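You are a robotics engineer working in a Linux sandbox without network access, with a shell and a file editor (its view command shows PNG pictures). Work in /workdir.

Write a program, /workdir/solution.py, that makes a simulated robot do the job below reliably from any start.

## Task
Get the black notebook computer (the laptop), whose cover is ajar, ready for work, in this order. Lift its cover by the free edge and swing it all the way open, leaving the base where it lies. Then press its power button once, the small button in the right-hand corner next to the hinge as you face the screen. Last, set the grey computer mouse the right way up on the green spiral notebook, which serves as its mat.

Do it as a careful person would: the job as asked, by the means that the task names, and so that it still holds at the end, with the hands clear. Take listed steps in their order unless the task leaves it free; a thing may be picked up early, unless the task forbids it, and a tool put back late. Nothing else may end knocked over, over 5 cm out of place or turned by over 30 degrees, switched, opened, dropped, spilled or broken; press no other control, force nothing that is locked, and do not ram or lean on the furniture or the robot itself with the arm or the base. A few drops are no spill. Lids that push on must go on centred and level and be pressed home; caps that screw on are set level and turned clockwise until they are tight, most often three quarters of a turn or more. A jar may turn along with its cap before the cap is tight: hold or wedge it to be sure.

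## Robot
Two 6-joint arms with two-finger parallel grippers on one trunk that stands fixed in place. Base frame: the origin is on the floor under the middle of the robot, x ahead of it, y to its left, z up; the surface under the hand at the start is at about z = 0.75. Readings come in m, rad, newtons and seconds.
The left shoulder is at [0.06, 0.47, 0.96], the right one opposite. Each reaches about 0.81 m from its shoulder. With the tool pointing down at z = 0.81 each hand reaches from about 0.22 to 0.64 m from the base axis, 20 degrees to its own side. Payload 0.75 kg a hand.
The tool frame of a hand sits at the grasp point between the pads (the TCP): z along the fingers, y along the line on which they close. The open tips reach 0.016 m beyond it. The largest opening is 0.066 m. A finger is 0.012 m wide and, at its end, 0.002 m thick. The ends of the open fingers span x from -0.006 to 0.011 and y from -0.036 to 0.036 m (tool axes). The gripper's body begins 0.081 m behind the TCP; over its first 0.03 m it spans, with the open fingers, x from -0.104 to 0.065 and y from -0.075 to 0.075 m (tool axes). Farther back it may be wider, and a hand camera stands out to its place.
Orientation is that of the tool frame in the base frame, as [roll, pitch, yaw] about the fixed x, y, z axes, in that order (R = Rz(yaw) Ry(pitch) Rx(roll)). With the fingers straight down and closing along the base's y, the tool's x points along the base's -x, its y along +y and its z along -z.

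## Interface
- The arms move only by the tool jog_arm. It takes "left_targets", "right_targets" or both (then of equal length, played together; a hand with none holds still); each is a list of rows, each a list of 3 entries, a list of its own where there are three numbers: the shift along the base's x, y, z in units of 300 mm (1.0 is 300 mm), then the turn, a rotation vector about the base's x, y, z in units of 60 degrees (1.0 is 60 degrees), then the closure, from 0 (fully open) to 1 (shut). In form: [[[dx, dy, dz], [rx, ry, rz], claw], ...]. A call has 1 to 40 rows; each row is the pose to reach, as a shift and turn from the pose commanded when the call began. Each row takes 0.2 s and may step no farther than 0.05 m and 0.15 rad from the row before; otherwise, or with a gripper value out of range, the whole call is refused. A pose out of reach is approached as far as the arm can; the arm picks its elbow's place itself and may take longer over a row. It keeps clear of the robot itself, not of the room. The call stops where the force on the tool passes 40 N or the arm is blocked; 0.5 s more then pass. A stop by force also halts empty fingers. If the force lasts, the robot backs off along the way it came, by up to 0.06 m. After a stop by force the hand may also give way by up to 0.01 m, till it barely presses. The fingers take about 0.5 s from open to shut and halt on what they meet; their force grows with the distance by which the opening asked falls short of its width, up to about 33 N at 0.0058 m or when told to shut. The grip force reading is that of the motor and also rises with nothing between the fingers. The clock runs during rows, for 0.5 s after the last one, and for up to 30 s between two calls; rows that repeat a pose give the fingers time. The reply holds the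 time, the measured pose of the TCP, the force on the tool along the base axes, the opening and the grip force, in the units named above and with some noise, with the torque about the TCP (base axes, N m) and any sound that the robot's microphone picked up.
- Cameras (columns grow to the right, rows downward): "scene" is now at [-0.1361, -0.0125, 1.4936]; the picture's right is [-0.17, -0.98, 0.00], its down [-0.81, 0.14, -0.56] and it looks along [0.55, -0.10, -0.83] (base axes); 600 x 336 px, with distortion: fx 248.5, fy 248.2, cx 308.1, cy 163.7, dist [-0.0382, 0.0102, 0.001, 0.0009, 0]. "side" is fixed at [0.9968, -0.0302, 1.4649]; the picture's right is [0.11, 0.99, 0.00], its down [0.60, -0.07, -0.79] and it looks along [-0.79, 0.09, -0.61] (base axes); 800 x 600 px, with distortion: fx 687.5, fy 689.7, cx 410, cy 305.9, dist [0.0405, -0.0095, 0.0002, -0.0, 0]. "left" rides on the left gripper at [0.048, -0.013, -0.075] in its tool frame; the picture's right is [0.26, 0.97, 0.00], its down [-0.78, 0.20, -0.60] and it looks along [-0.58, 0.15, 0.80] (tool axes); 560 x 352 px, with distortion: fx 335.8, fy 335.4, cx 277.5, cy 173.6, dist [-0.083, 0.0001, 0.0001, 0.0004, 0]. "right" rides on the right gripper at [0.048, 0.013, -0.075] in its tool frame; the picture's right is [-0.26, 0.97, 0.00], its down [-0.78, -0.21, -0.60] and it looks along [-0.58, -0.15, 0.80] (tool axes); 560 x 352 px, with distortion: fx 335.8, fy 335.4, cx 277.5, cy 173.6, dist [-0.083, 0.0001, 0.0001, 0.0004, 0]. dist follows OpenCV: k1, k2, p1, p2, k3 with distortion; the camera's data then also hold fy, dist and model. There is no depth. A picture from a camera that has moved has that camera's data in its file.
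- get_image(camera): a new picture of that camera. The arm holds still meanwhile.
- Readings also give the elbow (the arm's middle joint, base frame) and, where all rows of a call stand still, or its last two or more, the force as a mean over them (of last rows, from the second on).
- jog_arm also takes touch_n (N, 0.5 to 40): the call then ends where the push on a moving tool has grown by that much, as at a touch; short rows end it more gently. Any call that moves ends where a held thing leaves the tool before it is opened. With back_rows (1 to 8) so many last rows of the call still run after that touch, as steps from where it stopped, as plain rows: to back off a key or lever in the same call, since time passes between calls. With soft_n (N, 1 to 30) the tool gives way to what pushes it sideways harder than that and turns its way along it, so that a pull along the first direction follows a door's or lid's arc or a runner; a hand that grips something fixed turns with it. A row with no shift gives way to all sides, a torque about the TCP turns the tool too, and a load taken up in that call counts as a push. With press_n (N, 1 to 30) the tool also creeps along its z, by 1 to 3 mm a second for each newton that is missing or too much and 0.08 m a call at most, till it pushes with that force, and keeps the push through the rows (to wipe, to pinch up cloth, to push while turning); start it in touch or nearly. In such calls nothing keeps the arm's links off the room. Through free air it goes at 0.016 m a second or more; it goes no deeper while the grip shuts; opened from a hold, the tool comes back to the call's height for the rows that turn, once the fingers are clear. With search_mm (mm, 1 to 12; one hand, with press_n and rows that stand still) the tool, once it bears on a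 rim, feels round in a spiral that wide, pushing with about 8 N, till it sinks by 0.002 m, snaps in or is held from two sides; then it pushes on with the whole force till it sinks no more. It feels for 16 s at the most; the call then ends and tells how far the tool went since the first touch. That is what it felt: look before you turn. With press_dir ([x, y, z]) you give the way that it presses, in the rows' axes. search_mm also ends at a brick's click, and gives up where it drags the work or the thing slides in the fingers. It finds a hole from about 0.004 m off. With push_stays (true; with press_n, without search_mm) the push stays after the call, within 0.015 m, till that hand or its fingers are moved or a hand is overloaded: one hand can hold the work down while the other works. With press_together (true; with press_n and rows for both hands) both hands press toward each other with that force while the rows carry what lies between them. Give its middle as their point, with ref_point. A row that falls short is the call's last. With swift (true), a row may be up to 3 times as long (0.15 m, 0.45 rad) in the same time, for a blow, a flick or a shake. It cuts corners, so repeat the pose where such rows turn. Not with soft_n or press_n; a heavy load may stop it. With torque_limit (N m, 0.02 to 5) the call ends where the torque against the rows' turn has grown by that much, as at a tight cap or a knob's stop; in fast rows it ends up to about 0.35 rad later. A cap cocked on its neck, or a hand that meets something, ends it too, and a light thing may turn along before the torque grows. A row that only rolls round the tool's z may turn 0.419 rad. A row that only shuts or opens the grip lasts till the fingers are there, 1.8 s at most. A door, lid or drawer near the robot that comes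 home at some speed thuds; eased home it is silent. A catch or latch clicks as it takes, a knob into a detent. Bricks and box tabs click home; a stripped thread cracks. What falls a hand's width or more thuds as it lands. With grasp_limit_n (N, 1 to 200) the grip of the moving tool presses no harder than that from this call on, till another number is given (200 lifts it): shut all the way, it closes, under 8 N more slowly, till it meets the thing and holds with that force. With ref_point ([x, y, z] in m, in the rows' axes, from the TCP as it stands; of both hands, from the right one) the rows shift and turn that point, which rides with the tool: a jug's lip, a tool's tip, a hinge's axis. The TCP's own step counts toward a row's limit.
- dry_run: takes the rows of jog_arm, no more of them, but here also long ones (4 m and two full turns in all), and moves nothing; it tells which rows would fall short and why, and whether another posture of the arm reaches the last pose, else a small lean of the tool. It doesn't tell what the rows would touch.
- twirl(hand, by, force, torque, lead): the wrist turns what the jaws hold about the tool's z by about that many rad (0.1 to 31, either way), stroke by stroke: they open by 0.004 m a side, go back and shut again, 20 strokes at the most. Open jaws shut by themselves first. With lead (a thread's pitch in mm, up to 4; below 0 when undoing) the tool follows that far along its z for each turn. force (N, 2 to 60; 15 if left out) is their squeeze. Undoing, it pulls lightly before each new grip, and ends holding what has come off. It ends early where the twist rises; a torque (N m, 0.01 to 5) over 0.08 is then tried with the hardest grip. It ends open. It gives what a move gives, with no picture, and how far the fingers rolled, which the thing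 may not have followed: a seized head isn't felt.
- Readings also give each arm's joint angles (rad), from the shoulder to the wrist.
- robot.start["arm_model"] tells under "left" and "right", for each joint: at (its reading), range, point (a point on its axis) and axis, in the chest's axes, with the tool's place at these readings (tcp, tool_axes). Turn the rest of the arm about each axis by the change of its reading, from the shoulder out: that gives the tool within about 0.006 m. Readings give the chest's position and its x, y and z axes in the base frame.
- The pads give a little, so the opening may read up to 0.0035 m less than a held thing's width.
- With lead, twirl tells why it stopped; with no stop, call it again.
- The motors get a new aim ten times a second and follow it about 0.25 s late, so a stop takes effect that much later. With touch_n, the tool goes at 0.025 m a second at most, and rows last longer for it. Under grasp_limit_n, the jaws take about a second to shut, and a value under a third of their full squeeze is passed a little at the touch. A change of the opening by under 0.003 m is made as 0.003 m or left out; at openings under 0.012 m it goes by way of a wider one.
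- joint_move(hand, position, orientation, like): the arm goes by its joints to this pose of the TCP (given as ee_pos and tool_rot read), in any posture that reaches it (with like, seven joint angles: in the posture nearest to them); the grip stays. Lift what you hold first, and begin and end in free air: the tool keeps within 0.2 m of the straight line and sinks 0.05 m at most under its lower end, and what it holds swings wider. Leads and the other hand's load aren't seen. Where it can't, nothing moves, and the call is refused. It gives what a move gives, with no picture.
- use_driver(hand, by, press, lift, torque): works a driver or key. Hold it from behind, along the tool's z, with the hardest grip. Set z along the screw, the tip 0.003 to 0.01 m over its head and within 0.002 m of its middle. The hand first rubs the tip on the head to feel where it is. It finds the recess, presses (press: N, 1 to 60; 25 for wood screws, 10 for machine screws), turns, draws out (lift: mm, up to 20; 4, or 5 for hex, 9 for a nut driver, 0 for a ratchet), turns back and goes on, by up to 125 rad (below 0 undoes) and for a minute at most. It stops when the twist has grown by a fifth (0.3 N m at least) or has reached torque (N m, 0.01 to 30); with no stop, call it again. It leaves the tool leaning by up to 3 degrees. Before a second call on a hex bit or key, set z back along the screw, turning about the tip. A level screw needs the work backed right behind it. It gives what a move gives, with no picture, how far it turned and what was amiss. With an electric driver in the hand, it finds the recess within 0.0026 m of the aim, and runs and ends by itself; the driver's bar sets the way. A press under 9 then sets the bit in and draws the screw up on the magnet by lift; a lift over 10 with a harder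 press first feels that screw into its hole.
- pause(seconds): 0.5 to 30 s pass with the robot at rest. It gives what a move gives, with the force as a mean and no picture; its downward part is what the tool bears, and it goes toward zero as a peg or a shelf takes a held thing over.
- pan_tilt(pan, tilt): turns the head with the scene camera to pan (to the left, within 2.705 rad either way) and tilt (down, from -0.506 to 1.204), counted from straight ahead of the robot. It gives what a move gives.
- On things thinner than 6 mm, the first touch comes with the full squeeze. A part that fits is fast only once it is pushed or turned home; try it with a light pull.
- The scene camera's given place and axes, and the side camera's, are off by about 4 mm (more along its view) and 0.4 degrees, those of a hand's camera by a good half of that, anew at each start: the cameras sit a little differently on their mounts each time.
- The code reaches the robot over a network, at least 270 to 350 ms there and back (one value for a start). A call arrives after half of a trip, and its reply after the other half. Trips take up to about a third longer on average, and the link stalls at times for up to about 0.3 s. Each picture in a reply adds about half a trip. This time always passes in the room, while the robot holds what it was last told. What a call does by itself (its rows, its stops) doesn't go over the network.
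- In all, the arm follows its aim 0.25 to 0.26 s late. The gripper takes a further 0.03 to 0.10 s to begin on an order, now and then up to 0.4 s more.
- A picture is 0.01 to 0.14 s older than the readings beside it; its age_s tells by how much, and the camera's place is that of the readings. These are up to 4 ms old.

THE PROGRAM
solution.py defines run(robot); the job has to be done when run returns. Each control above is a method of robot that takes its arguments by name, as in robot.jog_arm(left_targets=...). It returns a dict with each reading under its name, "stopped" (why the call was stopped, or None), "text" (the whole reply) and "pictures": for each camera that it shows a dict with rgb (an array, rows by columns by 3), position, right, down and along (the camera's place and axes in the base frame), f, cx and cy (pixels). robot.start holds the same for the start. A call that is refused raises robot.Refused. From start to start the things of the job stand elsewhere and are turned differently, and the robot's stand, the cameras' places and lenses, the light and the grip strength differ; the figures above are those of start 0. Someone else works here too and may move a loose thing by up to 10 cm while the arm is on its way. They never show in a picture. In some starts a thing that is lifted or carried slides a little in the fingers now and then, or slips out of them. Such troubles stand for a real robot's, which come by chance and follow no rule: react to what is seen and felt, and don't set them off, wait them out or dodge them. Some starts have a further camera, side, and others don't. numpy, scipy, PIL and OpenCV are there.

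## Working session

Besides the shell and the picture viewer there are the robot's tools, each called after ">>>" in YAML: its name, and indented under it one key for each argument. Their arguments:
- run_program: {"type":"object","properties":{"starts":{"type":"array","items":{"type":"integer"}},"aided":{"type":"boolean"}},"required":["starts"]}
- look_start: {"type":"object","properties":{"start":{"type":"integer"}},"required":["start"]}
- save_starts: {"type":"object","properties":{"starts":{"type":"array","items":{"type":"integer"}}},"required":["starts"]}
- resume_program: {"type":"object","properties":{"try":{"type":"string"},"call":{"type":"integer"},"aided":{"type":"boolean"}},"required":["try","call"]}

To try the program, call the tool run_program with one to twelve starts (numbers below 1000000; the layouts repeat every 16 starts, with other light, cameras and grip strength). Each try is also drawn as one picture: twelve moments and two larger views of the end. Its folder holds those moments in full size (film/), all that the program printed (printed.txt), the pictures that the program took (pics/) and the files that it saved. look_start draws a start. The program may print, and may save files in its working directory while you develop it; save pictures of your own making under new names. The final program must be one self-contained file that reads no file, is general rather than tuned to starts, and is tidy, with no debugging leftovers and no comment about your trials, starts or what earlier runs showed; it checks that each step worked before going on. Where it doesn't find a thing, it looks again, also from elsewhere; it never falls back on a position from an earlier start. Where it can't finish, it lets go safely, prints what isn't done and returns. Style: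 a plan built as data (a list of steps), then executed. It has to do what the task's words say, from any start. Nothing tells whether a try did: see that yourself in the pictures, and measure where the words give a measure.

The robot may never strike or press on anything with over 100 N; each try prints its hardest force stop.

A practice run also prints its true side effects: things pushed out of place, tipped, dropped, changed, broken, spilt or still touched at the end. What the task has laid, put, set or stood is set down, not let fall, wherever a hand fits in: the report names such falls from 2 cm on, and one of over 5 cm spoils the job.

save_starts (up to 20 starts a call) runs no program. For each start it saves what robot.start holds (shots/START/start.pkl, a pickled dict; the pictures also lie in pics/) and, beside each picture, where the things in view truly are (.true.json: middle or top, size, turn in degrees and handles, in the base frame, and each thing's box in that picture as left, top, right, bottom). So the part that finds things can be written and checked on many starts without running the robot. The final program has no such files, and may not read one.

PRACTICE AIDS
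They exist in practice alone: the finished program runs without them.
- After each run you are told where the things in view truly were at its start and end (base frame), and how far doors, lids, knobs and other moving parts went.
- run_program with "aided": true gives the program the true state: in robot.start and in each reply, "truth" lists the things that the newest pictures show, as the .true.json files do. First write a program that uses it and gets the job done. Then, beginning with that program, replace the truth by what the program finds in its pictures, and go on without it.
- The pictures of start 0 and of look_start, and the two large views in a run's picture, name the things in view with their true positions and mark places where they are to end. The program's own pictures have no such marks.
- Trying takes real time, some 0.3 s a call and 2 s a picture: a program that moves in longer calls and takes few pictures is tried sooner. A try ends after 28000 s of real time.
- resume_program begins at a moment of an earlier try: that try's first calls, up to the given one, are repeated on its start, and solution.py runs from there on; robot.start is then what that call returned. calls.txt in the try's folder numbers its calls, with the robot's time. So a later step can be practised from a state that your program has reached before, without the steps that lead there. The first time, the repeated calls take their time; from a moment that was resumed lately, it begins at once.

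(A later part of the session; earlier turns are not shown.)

```bash
cd /workdir && cat tail.py
```

```text
# ---------------------------------------------------------------- the robot

class Arm:
    """One arm. Moves count from the measured pose, which works off the lag of the soft joints."""

    def __init__(self, rig, name, side):
        self.rig, self.name = rig, name
        self.shoulder = np.array([0.06, 0.47 * side, 0.96])
        self.rest = Pose(self.shoulder + [0.24, 0, 0.12], pointing(90, 90))
        self.rest_posture = [0, -0.4, 0, 2.0, 0, 1.6, 1.57 * side]
        self.resting = False
        self.model = ArmModel(rig.readings["arm_model"][name], rig.readings["chest position"])
        self.joint_error, self.camera_error = np.zeros_like(JOINT_SPREAD), np.zeros(3)
        self.aim = self.reading("ee_pos")
        self.opening = OPEN
        self.trail = []  # the poses by which the hand gets back into free air, the nearest last

    def reading(self, name):
        return np.array(self.rig.readings[f"{self.name}_{name}"])

    @property
    def pose(self):
        rot = Rotation.from_euler("xyz", self.reading("tool_rot")).as_matrix()
        return self.model.corrected(self.reading("ee_pos"), rot, self.reading("joint angles"), self.joint_error)

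    @property
    def lag(self):
        """How far the motors' aim is ahead of the hand."""
        return self.aim - self.reading("ee_pos")

    @property
    def force(self):
        return self.reading("contact_force")

    @property
    def width(self):
        return float(self.reading("grip_width"))

    def rows(self, shift, rot, opening, step):
        spin = Rotation.from_matrix(rot @ self.pose.rot.T).as_rotvec()
        change = opening - self.opening
        count = int(np.clip(np.ceil(max(np.linalg.norm(shift) / step, abs(change) / 2 / step,
                                        np.linalg.norm(spin) / 0.12)), 1, 30))
        return [[(shift * part / 0.3).tolist(), (spin * part / np.radians(60)).tolist(),
                 float(np.clip(1 - (self.opening + change * part) / OPEN, 0, 1))]
                for part in np.arange(1, count + 1) / count]

    def move(self, goal=None, opening=None, step=0.025, keep_lag=True, linger=0, **options):
        """One straight move in rows of step; without keep_lag, goal is the motors' aim, so their push is known."""
        goal = goal or self.pose
        opening = self.opening if opening is None else opening
        start = self.pose.pos
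        shift = goal.pos - (start if keep_lag else start + self.lag)
        rows = self.rows(shift, goal.rot, opening, step)
        reply = self.rig.call("jog_arm", **{self.name + "_targets": rows + rows[-1:] * linger}, **options)
        self.aim = self.aim + (self.pose.pos - start if "out of reach" in reply["text"] else shift)
        self.opening = opening
        moved(self, goal, reply)  #DEV
        self.rig.heed_stop(reply)

    def reach(self, goal, within=0.012, **options):
        for _ in range(3):
            self.move(goal, **options)
            if np.linalg.norm(goal.pos - self.pose.pos) < within:
                break

    def creep(self, goal, step, start=None):
        """Keep to a straight line by short moves, each of which corrects the one before."""
        start = start or self.pose
        way, spin = goal.pos - start.pos, Rotation.from_matrix(goal.rot @ start.rot.T).as_rotvec()
        length = np.linalg.norm(way)
        for _ in range(int((length + 0.04) / step)):
            done = (self.pose.pos - start.pos) @ unit(way)
            if done > length - step / 3:
                break
            part = min((done + step) / length, 1)
            rot = Rotation.from_rotvec(part * spin).as_matrix() @ start.rot
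            self.move(Pose(start.pos + part * way, rot), step=0.012)

    def can_reach(self, goal):
        rows = self.rows(goal.pos - self.pose.pos - self.lag, goal.rot, self.opening, 0.04)
        return "fall short" not in self.rig.call("dry_run", **{self.name + "_targets": rows})["text"]

    def travel(self, goal, posture):
        reply = self.rig.call("joint_move", hand=self.name, position=goal.pos.tolist(), like=list(map(float, posture)),
                              orientation=Rotation.from_matrix(goal.rot).as_euler("xyz").tolist())
        self.aim, self.resting = goal.pos, goal is self.rest and not reply["stopped"]
        moved(self, goal, reply)  #DEV
        self.rig.heed_stop(reply)

    def enter(self, trail, posture, opening=OPEN):
        """Swing over to the first pose, set the fingers and go on through the others."""
        self.travel(trail[0], posture)
        if opening != self.opening:
            self.move(opening=opening)
        self.trail = trail[:1]
        for pose in trail[1:]:
            self.move(pose, step=0.015)
            self.trail.append(pose)

    def bear_down(self, goal, force, depth=0.02, until=lambda: False):
        """Sink in short steps till the hand bears on something with about that force."""
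        stalled = False
        for _ in range(30):
            height, load = self.pose.pos[2], self.force[2] - FRICTION
            if until() or load > force and (stalled or load > 10):
                return
            if height < goal.pos[2] - depth:
                break
            drop = np.clip((force + 5 - load) / STIFFNESS, 0.002, 0.006)
            over = self.pose if stalled or load > 5 else goal
            self.move(Pose(np.r_[over.pos[:2], height - drop], over.rot), step=0.003)
            stalled = height - self.pose.pos[2] < drop / 2
        raise Trouble(f"the {self.name} hand felt nothing under it")

    def ease(self):
        """Take the push off what the hand bears on, without lifting it."""
        for _ in range(6):
            if self.force[2] > FRICTION - 2:
                self.move(shifted(self.pose, 0.0025 * Z))

    def withdraw(self):
        """Back out along the trail and go to rest with open fingers."""
        while self.trail:
            with suppress(Trouble):
                self.reach(self.trail.pop())
        if not self.resting:
            self.travel(self.rest, self.rest_posture)
        if self.opening != OPEN:
            self.move(opening=OPEN)

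    def look(self, calibrate=False):
        """A picture from the hand; with open fingers it can also tell how the camera sits."""
        view, joints = self.rig.look(self.name), self.reading("joint angles")
        view = view.placed(*self.model.corrected(view.position, view.axes, joints, self.joint_error))
        if calibrate:
            self.camera_error = find_fingertips(view, self.pose) - FINGERTIPS
            note('camera', self.camera_error * 1000)  #DEV
        view.position -= self.pose.rot @ self.camera_error
        return view


class Rig:
    """The robot with its newest readings and what it has heard."""

    def __init__(self, robot):
        self.robot, self.readings = robot, dict(robot.start)
        self.clicks = self.button_clicks = 0
        self.mount_error = self.last_laptop = None
        self.felt_stop = False
        self.arms = self.left, self.right = Arm(self, "left", 1), Arm(self, "right", -1)

    def call(self, control, **arguments):
        try:
            reply = getattr(self.robot, control)(**arguments)
        except self.robot.Refused as refusal:
            raise Trouble(f"{control} was refused ({refusal})") from None
        self.readings.update(reply)
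        self.clicks += str(reply.get("heard")).count("click")
        return reply

    def heed_stop(self, reply):
        """A stop of either arm resets the aims of both."""
        if reply["stopped"]:
            for arm in self.arms:
                arm.aim = arm.reading("ee_pos")
            raise Trouble(reply["stopped"])

    def look(self, camera):
        return View(self.call("get_image", camera=camera)["pictures"][camera])

    def scene(self):
        view = self.look("scene").remounted(self.mount_error)
        view.position += HEAD_OFFSET
        return view

    def search(self, finder, name):
        """What finder makes out in the scene picture, with the head turned elsewhere if need be."""
        for pan, tilt in HEAD_POSTURES:
            found = finder(self.scene())
            if found is not None:
                return found
            self.call("pan_tilt", pan=pan, tilt=tilt)
        raise Trouble(f"the {name} is nowhere to be seen")

    def laptop(self):
        self.last_laptop = self.search(lambda view: find_laptop(view, self.last_laptop), "laptop")
        return self.last_laptop

    def notebook(self):
        return self.search(find_notebook, "notebook")

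    def clear_hands(self):
        for arm, _ in itertools.product(self.arms, range(2)):
            with suppress(Trouble):
                arm.withdraw()


# ---------------------------------------------------------------- lining up eyes and hands

def confirm_place(rig, laptop, within):
    """The laptop must still lie where it was seen before the hand came."""
    now = find_laptop(rig.scene())
    if now is not None and now.distance(laptop) > within:
        raise Trouble("the laptop has moved")


def calibrate_head(rig):
    """Whichever way the head is turned, its camera must put the laptop in the same place."""
    sightings = []
    for pan, tilt in HEAD_POSTURES:
        rig.call("pan_tilt", pan=pan, tilt=tilt)
        view = rig.look("scene")
        laptop = find_laptop(view)
        if laptop is not None:
            sightings.append((view, laptop.at(-0.1 * X)))
    rig.mount_error = mount_error(sightings)


def uncalibrated_arms(rig):
    return [arm for arm in rig.arms if not arm.joint_error.any()]


def calibrate_arms(rig):
    """Whichever way a hand is turned, its camera must put the laptop where the head's camera does."""
    for arm in uncalibrated_arms(rig):
        laptop, sightings = rig.laptop(), []
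        for posture in LOOK_POSTURES[arm.name]:
            arm.travel(arm.model.tool(posture), posture)
            sightings.append((rig.look(arm.name), arm.reading("joint angles")))
        arm.withdraw()
        confirm_place(rig, laptop, 0.006)
        error = joint_error(arm.model, sightings, laptop)
        if error is None:
            raise Trouble(f"the {arm.name} hand's camera did not make out the laptop")
        arm.joint_error = error


# ---------------------------------------------------------------- the cover

def hook(laptop, side, angle, depth=0.027, opening=OPEN, gap=0.0, back=0.0):
    """The left hand with its lower finger by depth past the free edge and gap short of the cover, then drawn back."""
    dip = np.interp(angle, [42, 54, 62, 105], [37, 45, 45, 14])  # steep enough to slide, then flat for the long reach
    skew = np.interp(angle, [20, 46, 105], [25, 27, 22])
    rot = laptop.axes @ turn("y", dip) @ turn("z", -skew) @ pointing(0, 0, 90)
    edge = turn("y", angle) @ [-COVER_LENGTH, side, -gap]
    tip = edge + turn("y", max(angle, dip)) @ X * depth - turn("y", dip) @ X * back
    return Pose(laptop.at(tip) - rot @ [0, -opening / 2, FINGERTIPS[2]], rot)


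def hook_trail(laptop, side, angle):
    """The way in: down in front of the cover till its edge is midway between the fingers, then forward."""
    before = hook(laptop, side, angle, 0.025, gap=OPEN / 2, back=0.046 * np.cos(np.radians(angle)))
    return [shifted(before, 0.07 * Z), shifted(before, 0.02 * Z), before, hook(laptop, side, angle, 0.025, gap=0.016)]


def hooked_angle(left, laptop, side):
    """The cover's angle as the lower finger tells it; the way out follows the cover."""
    x, _, z = laptop.local(left.pose.pos + left.pose.rot @ [0, -left.width / 2, FINGERTIPS[2]])
    angle = np.degrees(np.arctan2(z, -x))
    angle += 0.09 * max(38 - angle, 0)
    left.trail = hook_trail(laptop, side, angle)
    if np.hypot(x, z) > COVER_LENGTH + 0.005:
        del left.trail[1:]
        raise Trouble("the finger slipped off the cover")
    return angle


def lift_cover(rig):
    """One finger pins the base from the side while the other hand levers the free edge up.

    The arm is too soft to lift the stiff cover, so it follows with open jaws and the shutting finger lifts.
    """
    laptop, left, right = rig.laptop(), rig.left, rig.right
    rot = laptop.axes @ pointing(27, 105, 27)
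    pin = Pose(laptop.at([BASE_FRONT + 0.055, 0.025 - HALF_WIDTH, 0]) - rot @ [0, -0.008, FINGERTIPS[2]], rot)
    way = np.array([[0.008, -0.09, 0.11], [0.008, -0.06, 0.016], [0.008, 0, 0.018]]) @ laptop.axes.T
    right.enter([shifted(pin, offset) for offset in way], SIDE_HOLD_POSTURE, 0.016)
    right.bear_down(pin, 17, depth=0.03)
    confirm_place(rig, laptop, 0.02)

    side, angle = max(-0.03, 0.3 * laptop.origin[0] - laptop.origin[1] - 0.28), laptop.angle
    left.enter(hook_trail(laptop, side, angle), HOOK_POSTURE)
    try:
        for _ in range(14):
            for ahead, opening, inward in ((0, OPEN, 0.007), (6, 0.014, -0.007)):
                goal = shifted(hook(laptop, side, angle + ahead, 0.032, opening), laptop.axes @ [inward, 0, 0.03])
                left.move(goal, opening, step=0.007, keep_lag=False)
                angle = max(hooked_angle(left, laptop, side), angle - 2)
            note('felt', round(angle, 1))  #DEV
            if angle > HALF_OPEN + 5:
                break
    finally:
        left.move(shifted(left.pose, 0.01 * Z), OPEN, keep_lag=False, linger=2)


def swing_cover(rig):
    """One hand presses on the palm rest while the other pushes the free edge round to the hinge's stop."""
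    laptop, right = rig.laptop(), rig.right
    side = np.clip(laptop.origin[0] - laptop.origin[1] - 0.535, 0.075, 0.125)
    rot = laptop.axes @ pointing(73, 82, -100)
    pin = Pose(laptop.at([BASE_FRONT + 0.032, side, 0.01]) - rot @ Z * FINGERTIPS[2], rot)
    way = np.array([[-0.055, -0.15, 0.25], [-0.045, -0.01, 0.07], [0.005, 0.005, 0.02], [0, 0, 0]]) @ laptop.axes.T
    right.enter([shifted(pin, offset) for offset in way], TOP_HOLD_POSTURE, 0.0)
    right.bear_down(pin, HOLD_FORCE, depth=0.045)
    right.trail[-2:] = [shifted(right.pose, 0.03 * Z)]
    right.move(shifted(right.pose, -0.014 * X), step=0.003)  # braces against the other hand
    try:
        push_to_stop(rig, laptop, side + 0.015)
    finally:
        right.move(shifted(right.pose, 0.008 * X))


def push_to_stop(rig, laptop, side):
    """Push the cover on in strokes till the force rises; the farther it has gone, the smaller a rise will do."""
    left, angle, pushes = rig.left, laptop.angle, []
    left.enter(hook_trail(laptop, side, angle), HOOK_POSTURE)
    for _ in range(20):
        rig.right.bear_down(rig.right.pose, HOLD_FORCE)
        goal = hook(laptop, side, angle + np.clip(FULLY_OPEN - 4 - angle, 2, 8))
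        most_lift = np.interp(angle, [55, 85], [0.042, 0.012])  # with more, the finger would spring over the edge
        left.move(shifted(goal, min(most_lift - left.lag[2], 0) * Z), step=0.007)
        angle = hooked_angle(left, laptop, side)
        pushes.append(-left.force @ laptop.axes @ X)
        rises = pushes[-2:] - np.median(pushes[-8:])
        note('felt', round(angle, 1), round(rises[-1], 1))  #DEV
        enough = np.interp(angle - FULLY_OPEN, [-6, 0, 4, 6], [7, 7, 2, 0], left=np.inf, right=-np.inf)
        rig.felt_stop = max(rises[-1], rises.sum()) > enough
        if rig.felt_stop:
            break
    left.move(shifted(left.pose, 0.01 * Z), step=0.01, keep_lag=False)


def cover_is_open(rig):
    """A picture tells the angle only to a few degrees; the feel of the hinge's stop makes up for that."""
    return rig.laptop().angle > FULLY_OPEN - (6 if rig.felt_stop else 0.5)


# ---------------------------------------------------------------- the button

def press_button(rig):
    """The right hand's camera leads the fingertips onto the button; they sink till it clicks."""
    laptop, right = rig.laptop(), rig.right
    rot = laptop.axes @ pointing(65, 0, 180)

    def over(button, back, up, aside=0.0):
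        return Pose(button + laptop.axes @ [0.0015 - back, aside, up] - rot @ (FINGERTIPS - 0.005 * X), rot)

    corner = laptop.at(BUTTON_CORNER)
    right.enter([over(corner, 0.13, 0.24), over(corner, 0.045, 0.1)], BUTTON_POSTURE)
    right.look(calibrate=True)
    for aside in (0, 0.025, -0.025):
        right.move(over(corner, 0.026, 0.055, aside), 0.03, step=0.01)
        button = find_button(right.look(), corner, 0.03)
        if button is not None:
            break
    else:
        raise Trouble("the power button is nowhere to be seen")
    for back, up in ((0.016, 0.038), (0.007, 0.022)):
        right.move(over(button, back, up), step=0.008)
        button = find_button(right.look(), button, 0.015)
        if button is None:
            raise Trouble("the power button was lost from sight")
    right.move(over(button, 0, 0.01), step=0.008)
    right.move(opening=0.0)
    right.look()  #DEV
    right.trail.append(over(button, 0.01, 0.055))
    clicks = rig.clicks
    try:
        right.bear_down(over(button, 0, 0), 16, until=lambda: rig.clicks > clicks)
    finally:
        rig.clear_hands()
        rig.call("pause", seconds=3)
        rig.button_clicks += rig.clicks - clicks


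def button_was_pressed(rig):
    """Either sign will do, so that the button is never pressed a second time."""
    screen_is_lit(rig.scene(), rig.laptop())  #DEV
    return rig.button_clicks > 0 or screen_is_lit(rig.scene(), rig.laptop())


# ---------------------------------------------------------------- the mouse

def hover(left, place):
    """Bring the hand's camera straight over a place, turned so that the wrist has room left."""
    toward = place.origin - left.shoulder
    bearing = np.degrees(np.arctan2(-toward[1], toward[0]))
    heading = WRIST_RANGE - bearing - (WRIST_RANGE - bearing - place.yaw) % 180
    pose = Pose(np.r_[place.origin[:2], TABLE + 0.13], pointing(115, heading))
    if left.resting:
        left.travel(shifted(pose, 0.14 * Z), np.radians([bearing, 0, 0, 110, 0, 60, bearing + heading]))
    left.trail = [shifted(pose, 0.14 * Z)]
    left.move(pose)
    return heading


def locate_mouse(rig, notebook):
    """Check the scene camera's guess with the hand's camera, else search round the notebook with it."""
    view = rig.scene()
    near, far = (find_mouse(view, notebook.origin - 0.15 * X, reach, least=0.8) for reach in (0.25, 0.45))
    around = [(-0.16, 0), (-0.16, 0.1), (-0.16, -0.08), (-0.07, 0), (-0.07, 0.12), (-0.16, 0.2), (0, 0.02)]
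    places = [Place(notebook.origin + [x, y, 0], 90) for x, y in around]
    for place in filter(None, [near, *places, far]):
        with suppress(Trouble):
            heading = hover(rig.left, place)
            mouse = find_mouse(rig.left.look(calibrate=True), place.origin, 0.15)
            if mouse is not None:
                return mouse, heading if abs(folded(mouse.yaw - heading)) < 12 else hover(rig.left, mouse)
    raise Trouble("the mouse is nowhere to be seen")


def grasp(left, mouse, heading):
    """The fingertips on the table on both sides of the mouse's waist; near the robot the hand leans away from it."""
    for lean in range(0, 25, 4):
        rot = turn("y", lean) @ pointing(90, heading + folded(mouse.yaw - heading))
        goal = Pose(mouse.at([0.005, 0, abs(rot[2, 1]) * OPEN / 2]) - rot @ FINGERTIPS, rot)
        if left.can_reach(shifted(goal, [-0.005, 0, -0.005])):
            break
    note('lean', lean)  #DEV
    return goal


def track_mouse(view, last):
    """The mouse near its last sighting; a faint match will do if it agrees with that."""
    mouse = find_mouse(view, last.origin, 0.12)
    if mouse is None:
        mouse = find_mouse(view, last.origin, 0.045, least=0.4)
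        if mouse is None or mouse.distance(last) > 0.012 or abs(folded(mouse.yaw - last.yaw, 360)) > 8:
            raise Trouble("the mouse is no longer where it was seen")
    return mouse


def straddle_mouse(rig, notebook):
    """Close in on the mouse under the hand's camera till the fingers stand on both sides of it."""
    left = rig.left
    mouse, heading = locate_mouse(rig, notebook)
    goal = grasp(left, mouse, heading)
    for height, ahead in ((0.06, 0.035), (0.037, 0.02)):
        for _ in range(3):
            left.move(shifted(goal, goal.rot @ [ahead, 0, -height]), step=0.012)
            left.trail = [shifted(goal, 0.24 * Z), shifted(goal, 0.065 * Z)]
            before, mouse = mouse, track_mouse(left.look(), mouse)
            if abs(folded(mouse.yaw - heading)) > 30:
                raise Trouble("the mouse has been turned")
            goal = grasp(left, mouse, heading)
            if mouse.distance(before) < height / 4:
                break
    left.creep(shifted(goal, 0.03 * Z), 0.008)
    left.bear_down(goal, 4, depth=0.018)
    left.look()  #DEV
    if left.pose.pos[2] > goal.pos[2] + 0.019:
        raise Trouble("the fingers did not get down beside the mouse")
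    left.ease()
    return mouse


def holds_mouse(left):
    return left.opening == 0 and left.width > 0.045


def move_mouse(rig):
    """Carry the mouse low over the table, just as it lay, and set it down on the middle of the notebook."""
    left, notebook = rig.left, rig.notebook()
    mouse = straddle_mouse(rig, notebook)
    try:
        left.move(opening=0.0, step=1.0, grasp_limit_n=20)
        if not holds_mouse(left):
            raise Trouble("the fingers missed the mouse")
        held = left.pose
        left.creep(shifted(held, [0.015, 0, CARRY_HEIGHT - max(mouse.origin[2] - TABLE, 0)]), 0.007)
        for _ in range(3):
            goal = shifted(held, notebook.origin - mouse.origin)
            left.creep(Pose(np.r_[goal.pos[:2], left.pose.pos[2]], goal.rot), 0.015)
            now = find_notebook(rig.scene())
            left.look()  #DEV
            if now is None or now.distance(notebook) < 0.02:
                break
            notebook = now
        if not holds_mouse(left):
            raise Trouble("the mouse slipped out of the fingers")
        left.bear_down(goal, 4, depth=0.03)
    finally:
        let_go(left, mouse)


def let_go(left, mouse):
    """Set down what the hand still holds and open it slowly.

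    The mouse's round sole tips easily to its right, so the fingers keep a little to its left as they rise.
    """
    if holds_mouse(left) and left.force[2] < FRICTION + 4:
        with suppress(Trouble):
            left.bear_down(left.pose, 4, depth=0.06)
    left.trail = [shifted(left.pose, (left.rest.pos - left.pose.pos) * [0.2, 0.2, 0.7])]
    left.ease()
    clear = shifted(left.pose, mouse.axes @ [0, 0.001, 0])
    left.move(opening=OPEN, step=0.0016, linger=3)
    left.creep(shifted(clear, 0.024 * Z), 0.003, start=clear)
    left.creep(shifted(clear, 0.05 * Z), 0.01)
    left.move(shifted(left.pose, left.pose.rot @ [0.035, 0, -0.02]))  #DEV
    left.look()  #DEV


def mouse_on_notebook(rig):
    notebook = rig.notebook()
    mouse = find_mouse(rig.scene(), notebook.origin, 0.08)
    return mouse is not None and notebook.margin(mouse.at(SHELL)) > 0.003


# ---------------------------------------------------------------- the plan

Step = namedtuple("Step", "name act done attempts")

PLAN = [
    Step("line up the head's camera", calibrate_head, lambda rig: rig.mount_error is not None, 2),
    Step("line up the hands", calibrate_arms, lambda rig: not uncalibrated_arms(rig), 4),
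    Step("lift the cover by its free edge", lift_cover, lambda rig: rig.laptop().angle > HALF_OPEN, 4),
    Step("swing the cover all the way open", swing_cover, cover_is_open, 4),
    Step("press the power button once", press_button, button_was_pressed, 4),
    Step("set the mouse on the notebook", move_mouse, mouse_on_notebook, 8),
    Step("leave the cover all the way open", swing_cover, cover_is_open, 1),
]


def carry_out(rig, step):
    """Act till the step's check holds, with the hands clear for each check."""
    for attempt in range(step.attempts + 1):
        rig.clear_hands()
        try:
            if step.done(rig):
                return True
            note('=====', step.name, attempt)  #DEV
            if attempt < step.attempts:
                step.act(rig)
        except Trouble as trouble:
            print(f"Trying to {step.name}: {trouble}.")
    return False


def run(robot):
    rig = Rig(robot)
    for number, step in enumerate(PLAN):
        if not carry_out(rig, step):
            print("Not done: " + "; ".join(rest.name for rest in PLAN[number:]) + ".")
            return
    print("All steps are done.")
```

```bash
cd /workdir && cat mk.sh e21.py e22.py t35.py; ls; diff tail_v7.py tail.py
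```

```text
#!/bin/bash
# mk.sh dev|final
if [ "$1" = final ]; then cat head.py tail.py | grep -v '#DEV' > solution.py; else cat head.py tail.py devwrap.py $2 > solution.py; fi
python3 -m py_compile solution.py && wc -l solution.py
def real_run(robot):
    rig = Rig(robot)
    for step in PLAN[:-3]:
        if not carry_out(rig, step._replace(attempts=2)): break
def real_run(robot):
    rig = Rig(robot)
    for step in PLAN[:-2]:
        if not carry_out(rig, step._replace(attempts=2)): break
# depth of the lower fingertip past the true free edge, per stroke of the swing (or lift)
from head import *
import pickle,sys,re,glob
who='l '+(sys.argv[2] if len(sys.argv)>2 else 'swing_cov')
for d in [d for n in sys.argv[1].split(',') for d in sorted(glob.glob(f'runs/{n}_*'))]:
    L=pickle.load(open(d+'/log.pkl','rb')); O=open(d+'/out.txt').read().split('\n'); out=[]
    for k,l in enumerate(O):
        if who in l or (' l enter' in l and who in O[k+1]):
            r=L[int(l.split()[0])][1]; rot=Rotation.from_euler('xyz',r['left_tool_rot']).as_matrix()
            g=lambda p:np.array(re.search(p+r' \[(.*?)\]',l).group(1).split(),float)
            tip=g(r'^\d+ l \S+')/1000+rot@[0,-r['left_grip_width']/2,.0165]
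            m=re.search(r'lid (\S+) \[(\S+) (\S+) \S+\] (\S+)',l); a,dx,dy,yaw=map(float,m.groups())
            p0=[o for o in L[0][1]['truth'] if o['name']=='laptop lid'][0]['pivot']
            q=Laptop(p0[0]+dx/1000,p0[1]+dy/1000,yaw,a).local(tip)@turn('y',a)
            out.append((a,1000*(q[0]+COVER_LENGTH),1000*q[1],*g('lag'),np.linalg.norm(g(' F')),dx))
    print(d[5:]); o=np.round(out).astype(int).T
    for n,r in zip(('ang','dep','sid','lx','ly','lz','F','dx'),o):
        if n in (sys.argv[3] if len(sys.argv)>3 else 'ang dep lz F').split(): print(f'  {n:3s}',' '.join(f'{v:3d}' for v in r))
__pycache__
clear.py
clear2.py
clear3.py
clear4.py
clear5.py
clear6.py
clear7.py
clear8.py
devlib.py
devwrap.py
e1.py
e10.py
e11.py
e12.py
e13.py
e14.py
e15.py
e16.py
e17.py
e18.py
e19.py
e2.py
e20.py
e21.py
e22.py
e3.py
e4.py
e5.py
e6.py
e7.py
e8.py
e9.py
ends.py
fing.py
fing2.py
geo.py
head.py
head_v5.py
head_v6.py
head_v7.py
jt.py
kin.py
lg.sh
lg2.sh
mk.sh
mont.py
ms.sh
out.txt
ov.py
pics
runs
seg.sh
shots
show.py
sm.py
solution.py
solution_final_v7.py
start0
t1.py
t10.py
t11.py
t12.py
t13.py
t14.py
t15.py
t16.py
t17.py
t18.py
t19.py
t2.py
t20.py
t21.py
t22.py
t23.py
t24.py
t25.py
t26.py
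t27.py
t28.py
t29.py
t3.py
t30.py
t31.py
t32.py
t33.py
t34.py
t35.py
t36.py
t37.py
t38.py
t39.py
t4.py
t5.py
t6.py
t7.py
t8.py
t9.py
tail.py
tail_v5.py
tail_v6.py
tail_v7.py
tl.sh
tmp
vis.py
307,308c307
<     pressing = dict(press_n=18, press_dir=[0, 0, -1], push_stays=True)
<     right.move(linger=9, **pressing)
---
>     right.bear_down(pin, HOLD_FORCE, depth=0.045)
310c309
<     right.move(shifted(right.pose, -0.016 * X), step=0.002, linger=2, **pressing)  # braces against the other hand
---
>     right.move(shifted(right.pose, -0.014 * X), step=0.003)  # braces against the other hand
318c317
<     """Push the cover on in strokes till the force rises at the hinge's stop."""
---
>     """Push the cover on in strokes till the force rises; the farther it has gone, the smaller a rise will do."""
321a321
>         rig.right.bear_down(rig.right.pose, HOLD_FORCE)
329c329,330
<         rig.felt_stop = angle > FULLY_OPEN - 6 and max(rises[-1], rises.sum()) > 7 or angle > FULLY_OPEN + 6
---
>         enough = np.interp(angle - FULLY_OPEN, [-6, 0, 4, 6], [7, 7, 2, 0], left=np.inf, right=-np.inf)
>         rig.felt_stop = max(rises[-1], rises.sum()) > enough
371c372
<         right.bear_down(over(button, 0, 0), 24, until=lambda: rig.clicks > clicks)
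---
>         right.bear_down(over(button, 0, 0), 16, until=lambda: rig.clicks > clicks)
```

```bash
cd /workdir && sed -n 1,70p head.py; ls runs | tail -12
```

```text
"""Open the laptop, press its power button once and set the mouse on the green notebook."""
import itertools
from collections import namedtuple
from contextlib import suppress
from copy import copy

import cv2
import numpy as np
from scipy.ndimage import map_coordinates
from scipy.optimize import least_squares, minimize
from scipy.spatial.transform import Rotation

# Lengths are in metres, forces in newtons and angles in degrees; joint postures are in radians.
X, Y, Z = np.eye(3)
TABLE = 0.75

# The robot.
OPEN = 0.066
FINGERTIPS = np.array([0.0035, 0.0, 0.0165])  # between the fingers' ends, in tool axes
FINGER = np.array([(5, 33, 0), (-5, 33, 0), (-20, 33, -85), (25, 33, -65), (25, 57, -65)]) / 1000  # from there
STIFFNESS = 2500.0  # of a folded arm
FRICTION = 7.0  # the upward force that a freely sinking hand reads
WRIST_RANGE = 170.0
JOINT_SPREAD = np.radians([1, 0.7, 0, 0.7, 2.5, 2.5, 2.5])  # how far the joints may be off their readings
LOOK_POSTURES = dict(
    left=[[0.5, 0.6, 0, 1.0, 0.9, 2.0, 0.3], [1.1, 0.3, 0, 1.6, 0.5, 0.4, 2.4],
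          [1.4, 0.5, 0, 1.2, -0.5, 1.3, 1.8], [1.2, 0.2, 0, 1.9, -1.2, 0.7, -0.4]],
    right=[[0.3, 0.1, 0, 2.1, 0.9, 1.5, -0.4], [0.3, 0.1, 0, 2.0, 1.3, 0.7, 2.0],
           [1.1, 0.2, 0, 1.6, -0.1, 1.1, 0.5], [1.3, -0.2, 0, 2.3, -1.1, 1.2, -1.5]])
HOOK_POSTURE = [1.4, 0.7, 0, 1.4, -1.1, 0.8, 0.4]
SIDE_HOLD_POSTURE = [0, 0.5, 0, 2.4, 1.2, 1.1, -2.6]
TOP_HOLD_POSTURE = [0.5, 0.5, 0, 2.0, 0.4, 0.4, -2.4]
BUTTON_POSTURE = [0.6, 0.4, 0, 1.8, -0.3, 0.7, -2.3]
HEAD_POSTURES = [(0.7, 1.2), (-0.9, 1.2), (-0.1, 0.65), (0.0, 0.95)]  # the head stays in the last
HEAD_OFFSET = 0.005 * Z  # of the head's camera, whichever way it looks
MOUNT_SPREAD = np.r_[0.004, 0.004, 0.01, np.radians([0.4, 0.4, 0.4])]  # how far that camera may sit askew
OWN_PLATE = np.array([(0.186, y / 10, 0.833) for y in range(-4, 5)] + [(0, 0.4, 0.833), (0, -0.4, 0.833)])

# The things. The laptop's frame has its origin in the middle of the hinge; x points away from the user.
HINGE_HEIGHT = 0.022
BASE_FRONT = -0.2405
HALF_WIDTH = 0.1775
COVER_LENGTH = 0.243
HALF_OPEN = 43.0
FULLY_OPEN = 105.0
HOLD_FORCE = 13.0  # on the palm rest
BUTTON_CORNER = np.array([-0.023, -0.157, -0.004])
NOTEBOOK_SIZE = np.array([0.21, 0.155, 0.013])
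CARRY_HEIGHT = 0.031


class Trouble(Exception):
    """A step has not worked."""
def note(*a): pass  #DEV


# ---------------------------------------------------------------- geometry

Pose = namedtuple("Pose", "pos rot")


def shifted(pose, offset):
    return Pose(pose.pos + offset, pose.rot)


def turn(axis, degrees):
    return Rotation.from_euler(axis, degrees, degrees=True).as_matrix()


def pointing(down, heading, roll=0.0):
046_start1023
047_start1009
047_start1016
047_start1019
048_start1019
049_start1019
049_start125
049_start2020
050_start1008
050_start1016
050_start1019
050_start2020
```

```bash
cd /workdir && grep -n -E "swing_cov|push_to|bear_down|=====|Trying" runs/050_start1019/out.txt | sed -n 1,90p | cut -c1-190
```

```text
3:   #2 ===== line up the head's camera 0
9:   #10 ===== line up the hands 0
27:   #33 ===== lift the cover by its free edge 0
33:39 r bear_down [313 -247 795] e [7 1 2] 1 lag [-1 1 1] F [6 -1 4] w 16 | lid 20.0 [0 0 0] -0.0
34:40 r bear_down [307 -247 789] e [1 1 -0] 0 lag [-2 0 1] F [6 -1 3] w 16 | lid 20.0 [0 0 0] -0.0
35:41 r bear_down [305 -247 784] e [-2 1 1] 0 lag [0 -0 0] F [4 2 4] w 16 | lid 20.0 [0 0 0] -0.0
36:42 r bear_down [306 -247 783] e [-1 1 5] 1 lag [1 -1 -5] F [-7 -2 19] w 15 | lid 20.0 [0 0 0] -0.0
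37:43 r bear_down [306 -246 782] e [0 0 4] 0 lag [1 -1 -8] F [-8 -2 27] w 14 | lid 19.9 [0 0 0] -0.0
91:   #85 ===== swing the cover all the way open 0
98:92 r bear_down [293 -10 796] e [1 -0 -0] 0 lag [-0 1 2] F [3 5 6] w 0 | lid 48.7 [3 -2 0] -0.6
99:93 r bear_down [292 -11 789] e [-0 -2 -2] 0 lag [-0 3 4] F [0 -3 5] w 0 | lid 48.7 [3 -2 0] -0.6
100:94 r bear_down [291 -12 784] e [-0 -2 1] 1 lag [0 5 3] F [-7 -13 7] w 0 | lid 48.7 [3 -2 0] -0.6
101:95 r bear_down [293 -8 784] e [1 2 6] 1 lag [-1 3 -3] F [-5 -13 14] w 0 | lid 48.7 [3 -1 0] -0.6
102:96 r bear_down [294 -6 784] e [1 2 4] 1 lag [-1 2 -8] F [-5 -16 21] w 0 | lid 48.7 [3 -1 0] -0.6
103:97 r swing_cov [293 -4 784] e [14 2 -0] 1 lag [-15 0 -8] F [14 6 14] w 0 | lid 48.7 [3 -1 0] -0.6
108:102 r bear_down [293 -4 784] e [0 -0 5] 0 lag [-15 0 -12] F [11 4 19] w 0 | lid 48.6 [3 -1 0] -0.6
109:103 r bear_down [293 -4 784] e [0 0 2] 0 lag [-15 -0 -15] F [8 -1 23] w 0 | lid 48.6 [3 -1 0] -0.6
110:104 l push_to_s [377 12 964] e [-17 -4 -21] 3 lag [19 2 27] F [-22 24 -7] w 66 | lid 48.6 [5 -3 0] -1.1 R [294 -3 784] [8 -2 18]
112:105 r bear_down [294 -2 784] e [0 0 3] 0 lag [-16 -2 -18] F [5 -8 21] w 0 | lid 48.7 [5 -3 0] -1.1
113:106 l push_to_s [393 13 976] e [-3 -4 -10] 1 lag [21 5 37] F [-20 13 -8] w 66 | lid 53.8 [7 -4 0] -1.7 R [295 -1 783] [7 -4 18]
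115:107 r bear_down [295 -1 783] e [-0 0 3] 0 lag [-16 -3 -20] F [6 -4 20] w 0 | lid 54.4 [7 -4 0] -1.7
116:108 r bear_down [295 -1 783] e [0 0 2] 0 lag [-16 -3 -22] F [6 -4 20] w 0 | lid 54.5 [7 -4 0] -1.7
117:109 l push_to_s [413 15 999] e [-1 -2 1] 0 lag [20 7 34] F [-19 15 -11] w 66 | lid 62.3 [7 -4 0] -1.7 R [295 -1 783] [6 -4 20]
119:110 l push_to_s [437 14 1013] e [-1 -2 2] 1 lag [21 9 32] F [-22 17 -8] w 66 | lid 70.7 [7 -4 0] -1.7 R [295 -1 783] [8 -3 19]
121:111 r bear_down [295 -1 783] e [0 0 2] 0 lag [-16 -3 -24] F [7 -4 19] w 0 | lid 70.9 [7 -4 0] -1.7
122:112 r bear_down [295 -1 783] e [0 0 2] 0 lag [-16 -3 -27] F [6 -4 20] w 0 | lid 71.0 [7 -4 0] -1.7
123:113 r bear_down [295 -1 783] e [0 0 2] 0 lag [-16 -3 -29] F [6 -3 20] w 0 | lid 71.0 [7 -4 0] -1.7
124:114 r bear_down [295 -1 783] e [0 0 2] 0 lag [-16 -3 -31] F [5 -5 20] w 0 | lid 71.1 [7 -4 0] -1.7
125:115 r bear_down [295 -1 783] e [0 0 2] 0 lag [-16 -3 -33] F [6 -4 19] w 0 | lid 71.1 [7 -4 0] -1.7
126:116 r bear_down [295 -1 783] e [0 0 2] 0 lag [-16 -3 -35] F [6 -4 20] w 0 | lid 71.2 [7 -4 0] -1.7
127:117 r bear_down [295 -1 783] e [0 0 2] 0 lag [-16 -3 -38] F [6 -4 19] w 0 | lid 71.2 [7 -4 0] -1.7
128:118 r bear_down [295 -1 783] e [0 0 2] 0 lag [-16 -3 -40] F [6 -3 19] w 0 | lid 71.3 [7 -4 0] -1.7
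129:119 r bear_down [295 -1 783] e [0 0 2] 0 lag [-16 -3 -42] F [6 -4 20] w 0 | lid 71.4 [7 -4 0] -1.7
130:120 l push_to_s [461 13 1024] e [-2 -3 9] 1 lag [21 12 23] F [-23 16 -2] w 66 | lid 79.3 [7 -4 0] -1.7 R [295 -1 783] [7 -3 20]
132:121 r bear_down [295 -1 783] e [0 0 2] 0 lag [-16 -3 -44] F [7 -4 19] w 0 | lid 79.6 [7 -4 0] -1.7
133:122 r bear_down [295 -1 783] e [0 0 2] 0 lag [-16 -3 -47] F [6 -3 19] w 0 | lid 79.6 [7 -4 0] -1.7
134:123 r bear_down [295 -1 783] e [0 0 2] 0 lag [-16 -3 -49] F [6 -3 19] w 0 | lid 79.7 [7 -4 0] -1.7
135:124 r bear_down [295 -1 783] e [0 0 2] 0 lag [-16 -3 -51] F [6 -4 19] w 0 | lid 79.7 [7 -4 0] -1.7
136:125 r bear_down [295 -1 783] e [0 0 2] 0 lag [-16 -3 -54] F [5 -4 20] w 0 | lid 79.8 [7 -4 0] -1.7
137:126 r bear_down [295 -1 783] e [0 0 2] 0 lag [-16 -3 -56] F [5 -4 20] w 0 | lid 79.9 [7 -4 0] -1.7
138:127 l push_to_s [486 11 1029] e [-3 -4 8] 1 lag [22 16 15] F [-25 12 2] w 66 | lid 87.1 [7 -4 0] -1.7 R [295 -1 783] [6 -3 19]
140:128 r bear_down [295 -1 783] e [0 0 2] 0 lag [-16 -3 -58] F [6 -4 20] w 0 | lid 87.3 [7 -4 0] -1.7
141:129 r bear_down [295 -1 783] e [0 0 2] 0 lag [-16 -3 -60] F [6 -5 20] w 0 | lid 87.3 [7 -4 0] -1.7
142:130 r bear_down [295 -1 783] e [0 0 2] 0 lag [-16 -3 -62] F [6 -3 20] w 0 | lid 87.4 [7 -4 0] -1.7
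143:131 r bear_down [295 -1 783] e [0 0 2] 0 lag [-16 -3 -64] F [7 -3 20] w 0 | lid 87.4 [7 -4 0] -1.7
144:132 r bear_down [295 -1 783] e [0 0 2] 0 lag [-16 -3 -66] F [6 -3 19] w 0 | lid 87.5 [7 -4 0] -1.7
145:133 r bear_down [295 -1 783] e [0 0 2] 0 lag [-16 -3 -69] F [5 -4 20] w 0 | lid 87.6 [7 -4 0] -1.7
146:134 r bear_down [295 -1 783] e [0 0 2] 0 lag [-16 -3 -71] F [6 -3 20] w 0 | lid 87.6 [7 -4 0] -1.7
147:135 r bear_down [295 -1 783] e [0 0 2] 0 lag [-16 -3 -73] F [6 -3 19] w 0 | lid 87.7 [7 -4 0] -1.7
148:136 r bear_down [295 -1 783] e [0 0 2] 0 lag [-16 -3 -75] F [5 -4 20] w 0 | lid 87.7 [7 -4 0] -1.7
149:137 r bear_down [295 -1 783] e [0 0 2] 0 lag [-16 -3 -77] F [6 -4 21] w 0 | lid 87.8 [7 -4 0] -1.7
150:138 l push_to_s [511 12 1025] e [-2 -4 4] 1 lag [22 18 12] F [-24 13 4] w 66 | lid 95.1 [7 -4 0] -1.7 R [295 -1 783] [6 -7 20]
152:139 l push_to_s [537 12 1023] e [-1 -3 3] 1 lag [23 20 10] F [-23 12 4] w 66 | lid 102.9 [7 -4 0] -1.7 R [295 -1 783] [6 -5 19]
154:140 r bear_down [295 -1 783] e [-0 0 3] 0 lag [-16 -3 -80] F [4 -6 20] w 0 | lid 103.0 [7 -4 0] -1.7
155:141 r bear_down [295 -1 783] e [0 0 2] 0 lag [-16 -3 -82] F [5 -6 21] w 0 | lid 103.0 [7 -4 0] -1.7
156:142 l push_to_s [541 12 1022] e [-2 -3 3] 1 lag [24 23 7] F [-23 10 5] w 66 | lid 104.3 [7 -4 0] -1.7 R [295 -1 783] [5 -5 20]
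158:143 r bear_down [295 -1 783] e [0 0 2] 0 lag [-16 -3 -84] F [4 -6 19] w 0 | lid 104.3 [7 -4 0] -1.7
159:144 r bear_down [295 -1 783] e [0 0 2] 0 lag [-16 -3 -86] F [5 -6 21] w 0 | lid 104.4 [7 -4 0] -1.7
160:145 l push_to_s [544 12 1021] e [-3 -2 3] 0 lag [27 26 4] F [-26 12 7] w 66 | lid 105.0 [8 -4 0] -2.3 R [295 -0 783] [6 -5 20]
162:146 r bear_down [295 -0 783] e [-0 0 2] 0 lag [-17 -4 -88] F [6 -5 18] w 0 | lid 105.0 [8 -4 0] -2.3
163:147 r bear_down [295 -0 783] e [0 0 3] 0 lag [-17 -4 -91] F [5 -4 18] w 0 | lid 105.0 [8 -4 0] -2.3
164:148 r bear_down [295 -0 783] e [0 0 3] 0 lag [-17 -4 -94] F [6 -6 19] w 0 | lid 105.0 [8 -4 0] -2.3
165:149 r bear_down [295 -0 783] e [0 0 3] 0 lag [-17 -4 -96] F [6 -5 19] w 0 | lid 105.0 [8 -4 0] -2.3
166:150 r bear_down [295 -0 783] e [0 0 2] 0 lag [-17 -4 -99] F [6 -5 19] w 0 | lid 105.0 [8 -4 0] -2.3
167:151 r bear_down [295 -0 783] e [0 0 3] 0 lag [-17 -4 -101] F [5 -4 18] w 0 | lid 105.0 [8 -4 0] -2.3
168:152 r bear_down [295 -0 783] e [0 0 3] 0 lag [-17 -4 -104] F [5 -4 18] w 0 | lid 105.0 [8 -4 0] -2.3
169:153 r bear_down [295 -0 783] e [0 0 3] 0 lag [-17 -4 -107] F [7 -5 18] w 0 | lid 105.0 [8 -4 0] -2.3
170:154 r bear_down [295 -0 783] e [0 0 3] 0 lag [-17 -4 -109] F [6 -5 19] w 0 | lid 105.0 [8 -4 0] -2.3
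171:155 r bear_down [295 -0 783] e [0 0 2] 0 lag [-17 -4 -112] F [5 -5 20] w 0 | lid 105.0 [8 -4 0] -2.3
172:156 r bear_down [295 -0 783] e [0 0 2] 0 lag [-17 -4 -114] F [5 -4 18] w 0 | lid 105.0 [8 -4 0] -2.3
173:157 r bear_down [295 -0 783] e [0 0 3] 0 lag [-17 -4 -117] F [5 -5 18] w 0 | lid 105.0 [8 -4 0] -2.3
174:158 r bear_down [295 -0 783] e [0 0 3] 0 lag [-17 -4 -119] F [5 -5 19] w 0 | lid 105.0 [8 -4 0] -2.3
175:159 r bear_down [295 -0 783] e [0 0 3] 0 lag [-17 -4 -122] F [4 -5 18] w 0 | lid 105.0 [8 -4 0] -2.3
176:160 r bear_down [295 -0 783] e [0 0 3] 0 lag [-17 -4 -125] F [5 -5 18] w 0 | lid 105.0 [8 -4 0] -2.3
177:161 r bear_down [295 -0 783] e [0 0 3] 0 lag [-17 -4 -128] F [6 -4 18] w 0 | lid 105.0 [8 -4 0] -2.3
178:162 r bear_down [295 -0 783] e [0 0 3] 0 lag [-17 -4 -130] F [6 -5 19] w 0 | lid 105.0 [8 -4 0] -2.3
179:163 r bear_down [295 -0 783] e [0 0 2] 0 lag [-17 -4 -133] F [5 -5 18] w 0 | lid 105.0 [8 -4 0] -2.3
180:164 r bear_down [295 -0 783] e [0 0 3] 0 lag [-17 -4 -135] F [5 -4 18] w 0 | lid 105.0 [8 -4 0] -2.3
181:165 r bear_down [295 -0 783] e [0 0 3] 0 lag [-17 -4 -138] F [5 -4 19] w 0 | lid 105.0 [8 -4 0] -2.3
182:166 r bear_down [295 -0 783] e [0 0 2] 0 lag [-17 -4 -141] F [6 -6 18] w 0 | lid 105.0 [8 -4 0] -2.3
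183:167 r bear_down [295 -0 783] e [0 0 3] 0 lag [-17 -4 -143] F [6 -5 18] w 0 | lid 105.0 [8 -4 0] -2.3
184:168 r bear_down [295 -0 783] e [0 0 3] 0 lag [-17 -4 -146] F [6 -5 19] w 0 | lid 105.0 [8 -4 0] -2.3
185:169 r bear_down [295 -0 783] e [0 0 2] 0 lag [-17 -4 -148] F [6 -4 19] w 0 | lid 105.0 [8 -4 0] -2.3
186:170 r bear_down [295 -0 783] e [0 0 2] 0 lag [-17 -4 -151] F [6 -5 20] w 0 | lid 105.0 [8 -4 0] -2.3
187:171 r bear_down [295 -0 783] e [0 0 2] 0 lag [-17 -4 -153] F [5 -4 19] w 0 | lid 105.0 [8 -4 0] -2.3
188:172 r bear_down [295 -0 783] e [0 0 3] 0 lag [-17 -4 -156] F [5 -5 19] w 0 | lid 105.0 [8 -4 0] -2.3
189:173 r bear_down [295 -0 783] e [0 0 3] 0 lag [-17 -4 -158] F [5 -5 19] w 0 | lid 105.0 [8 -4 0] -2.3
190:174 r bear_down [295 -0 783] e [0 0 3] 0 lag [-17 -4 -161] F [5 -5 19] w 0 | lid 105.0 [8 -4 0] -2.3
191:175 r bear_down [295 -0 783] e [0 0 2] 0 lag [-17 -4 -163] F [5 -6 19] w 0 | lid 105.0 [8 -4 0] -2.3
192:176 r swing_cov [296 1 784] e [-7 1 0] 1 lag [-10 -5 -163] F [-4 -13 20] w 0 | lid 105.0 [10 -3 0] -2.3
```

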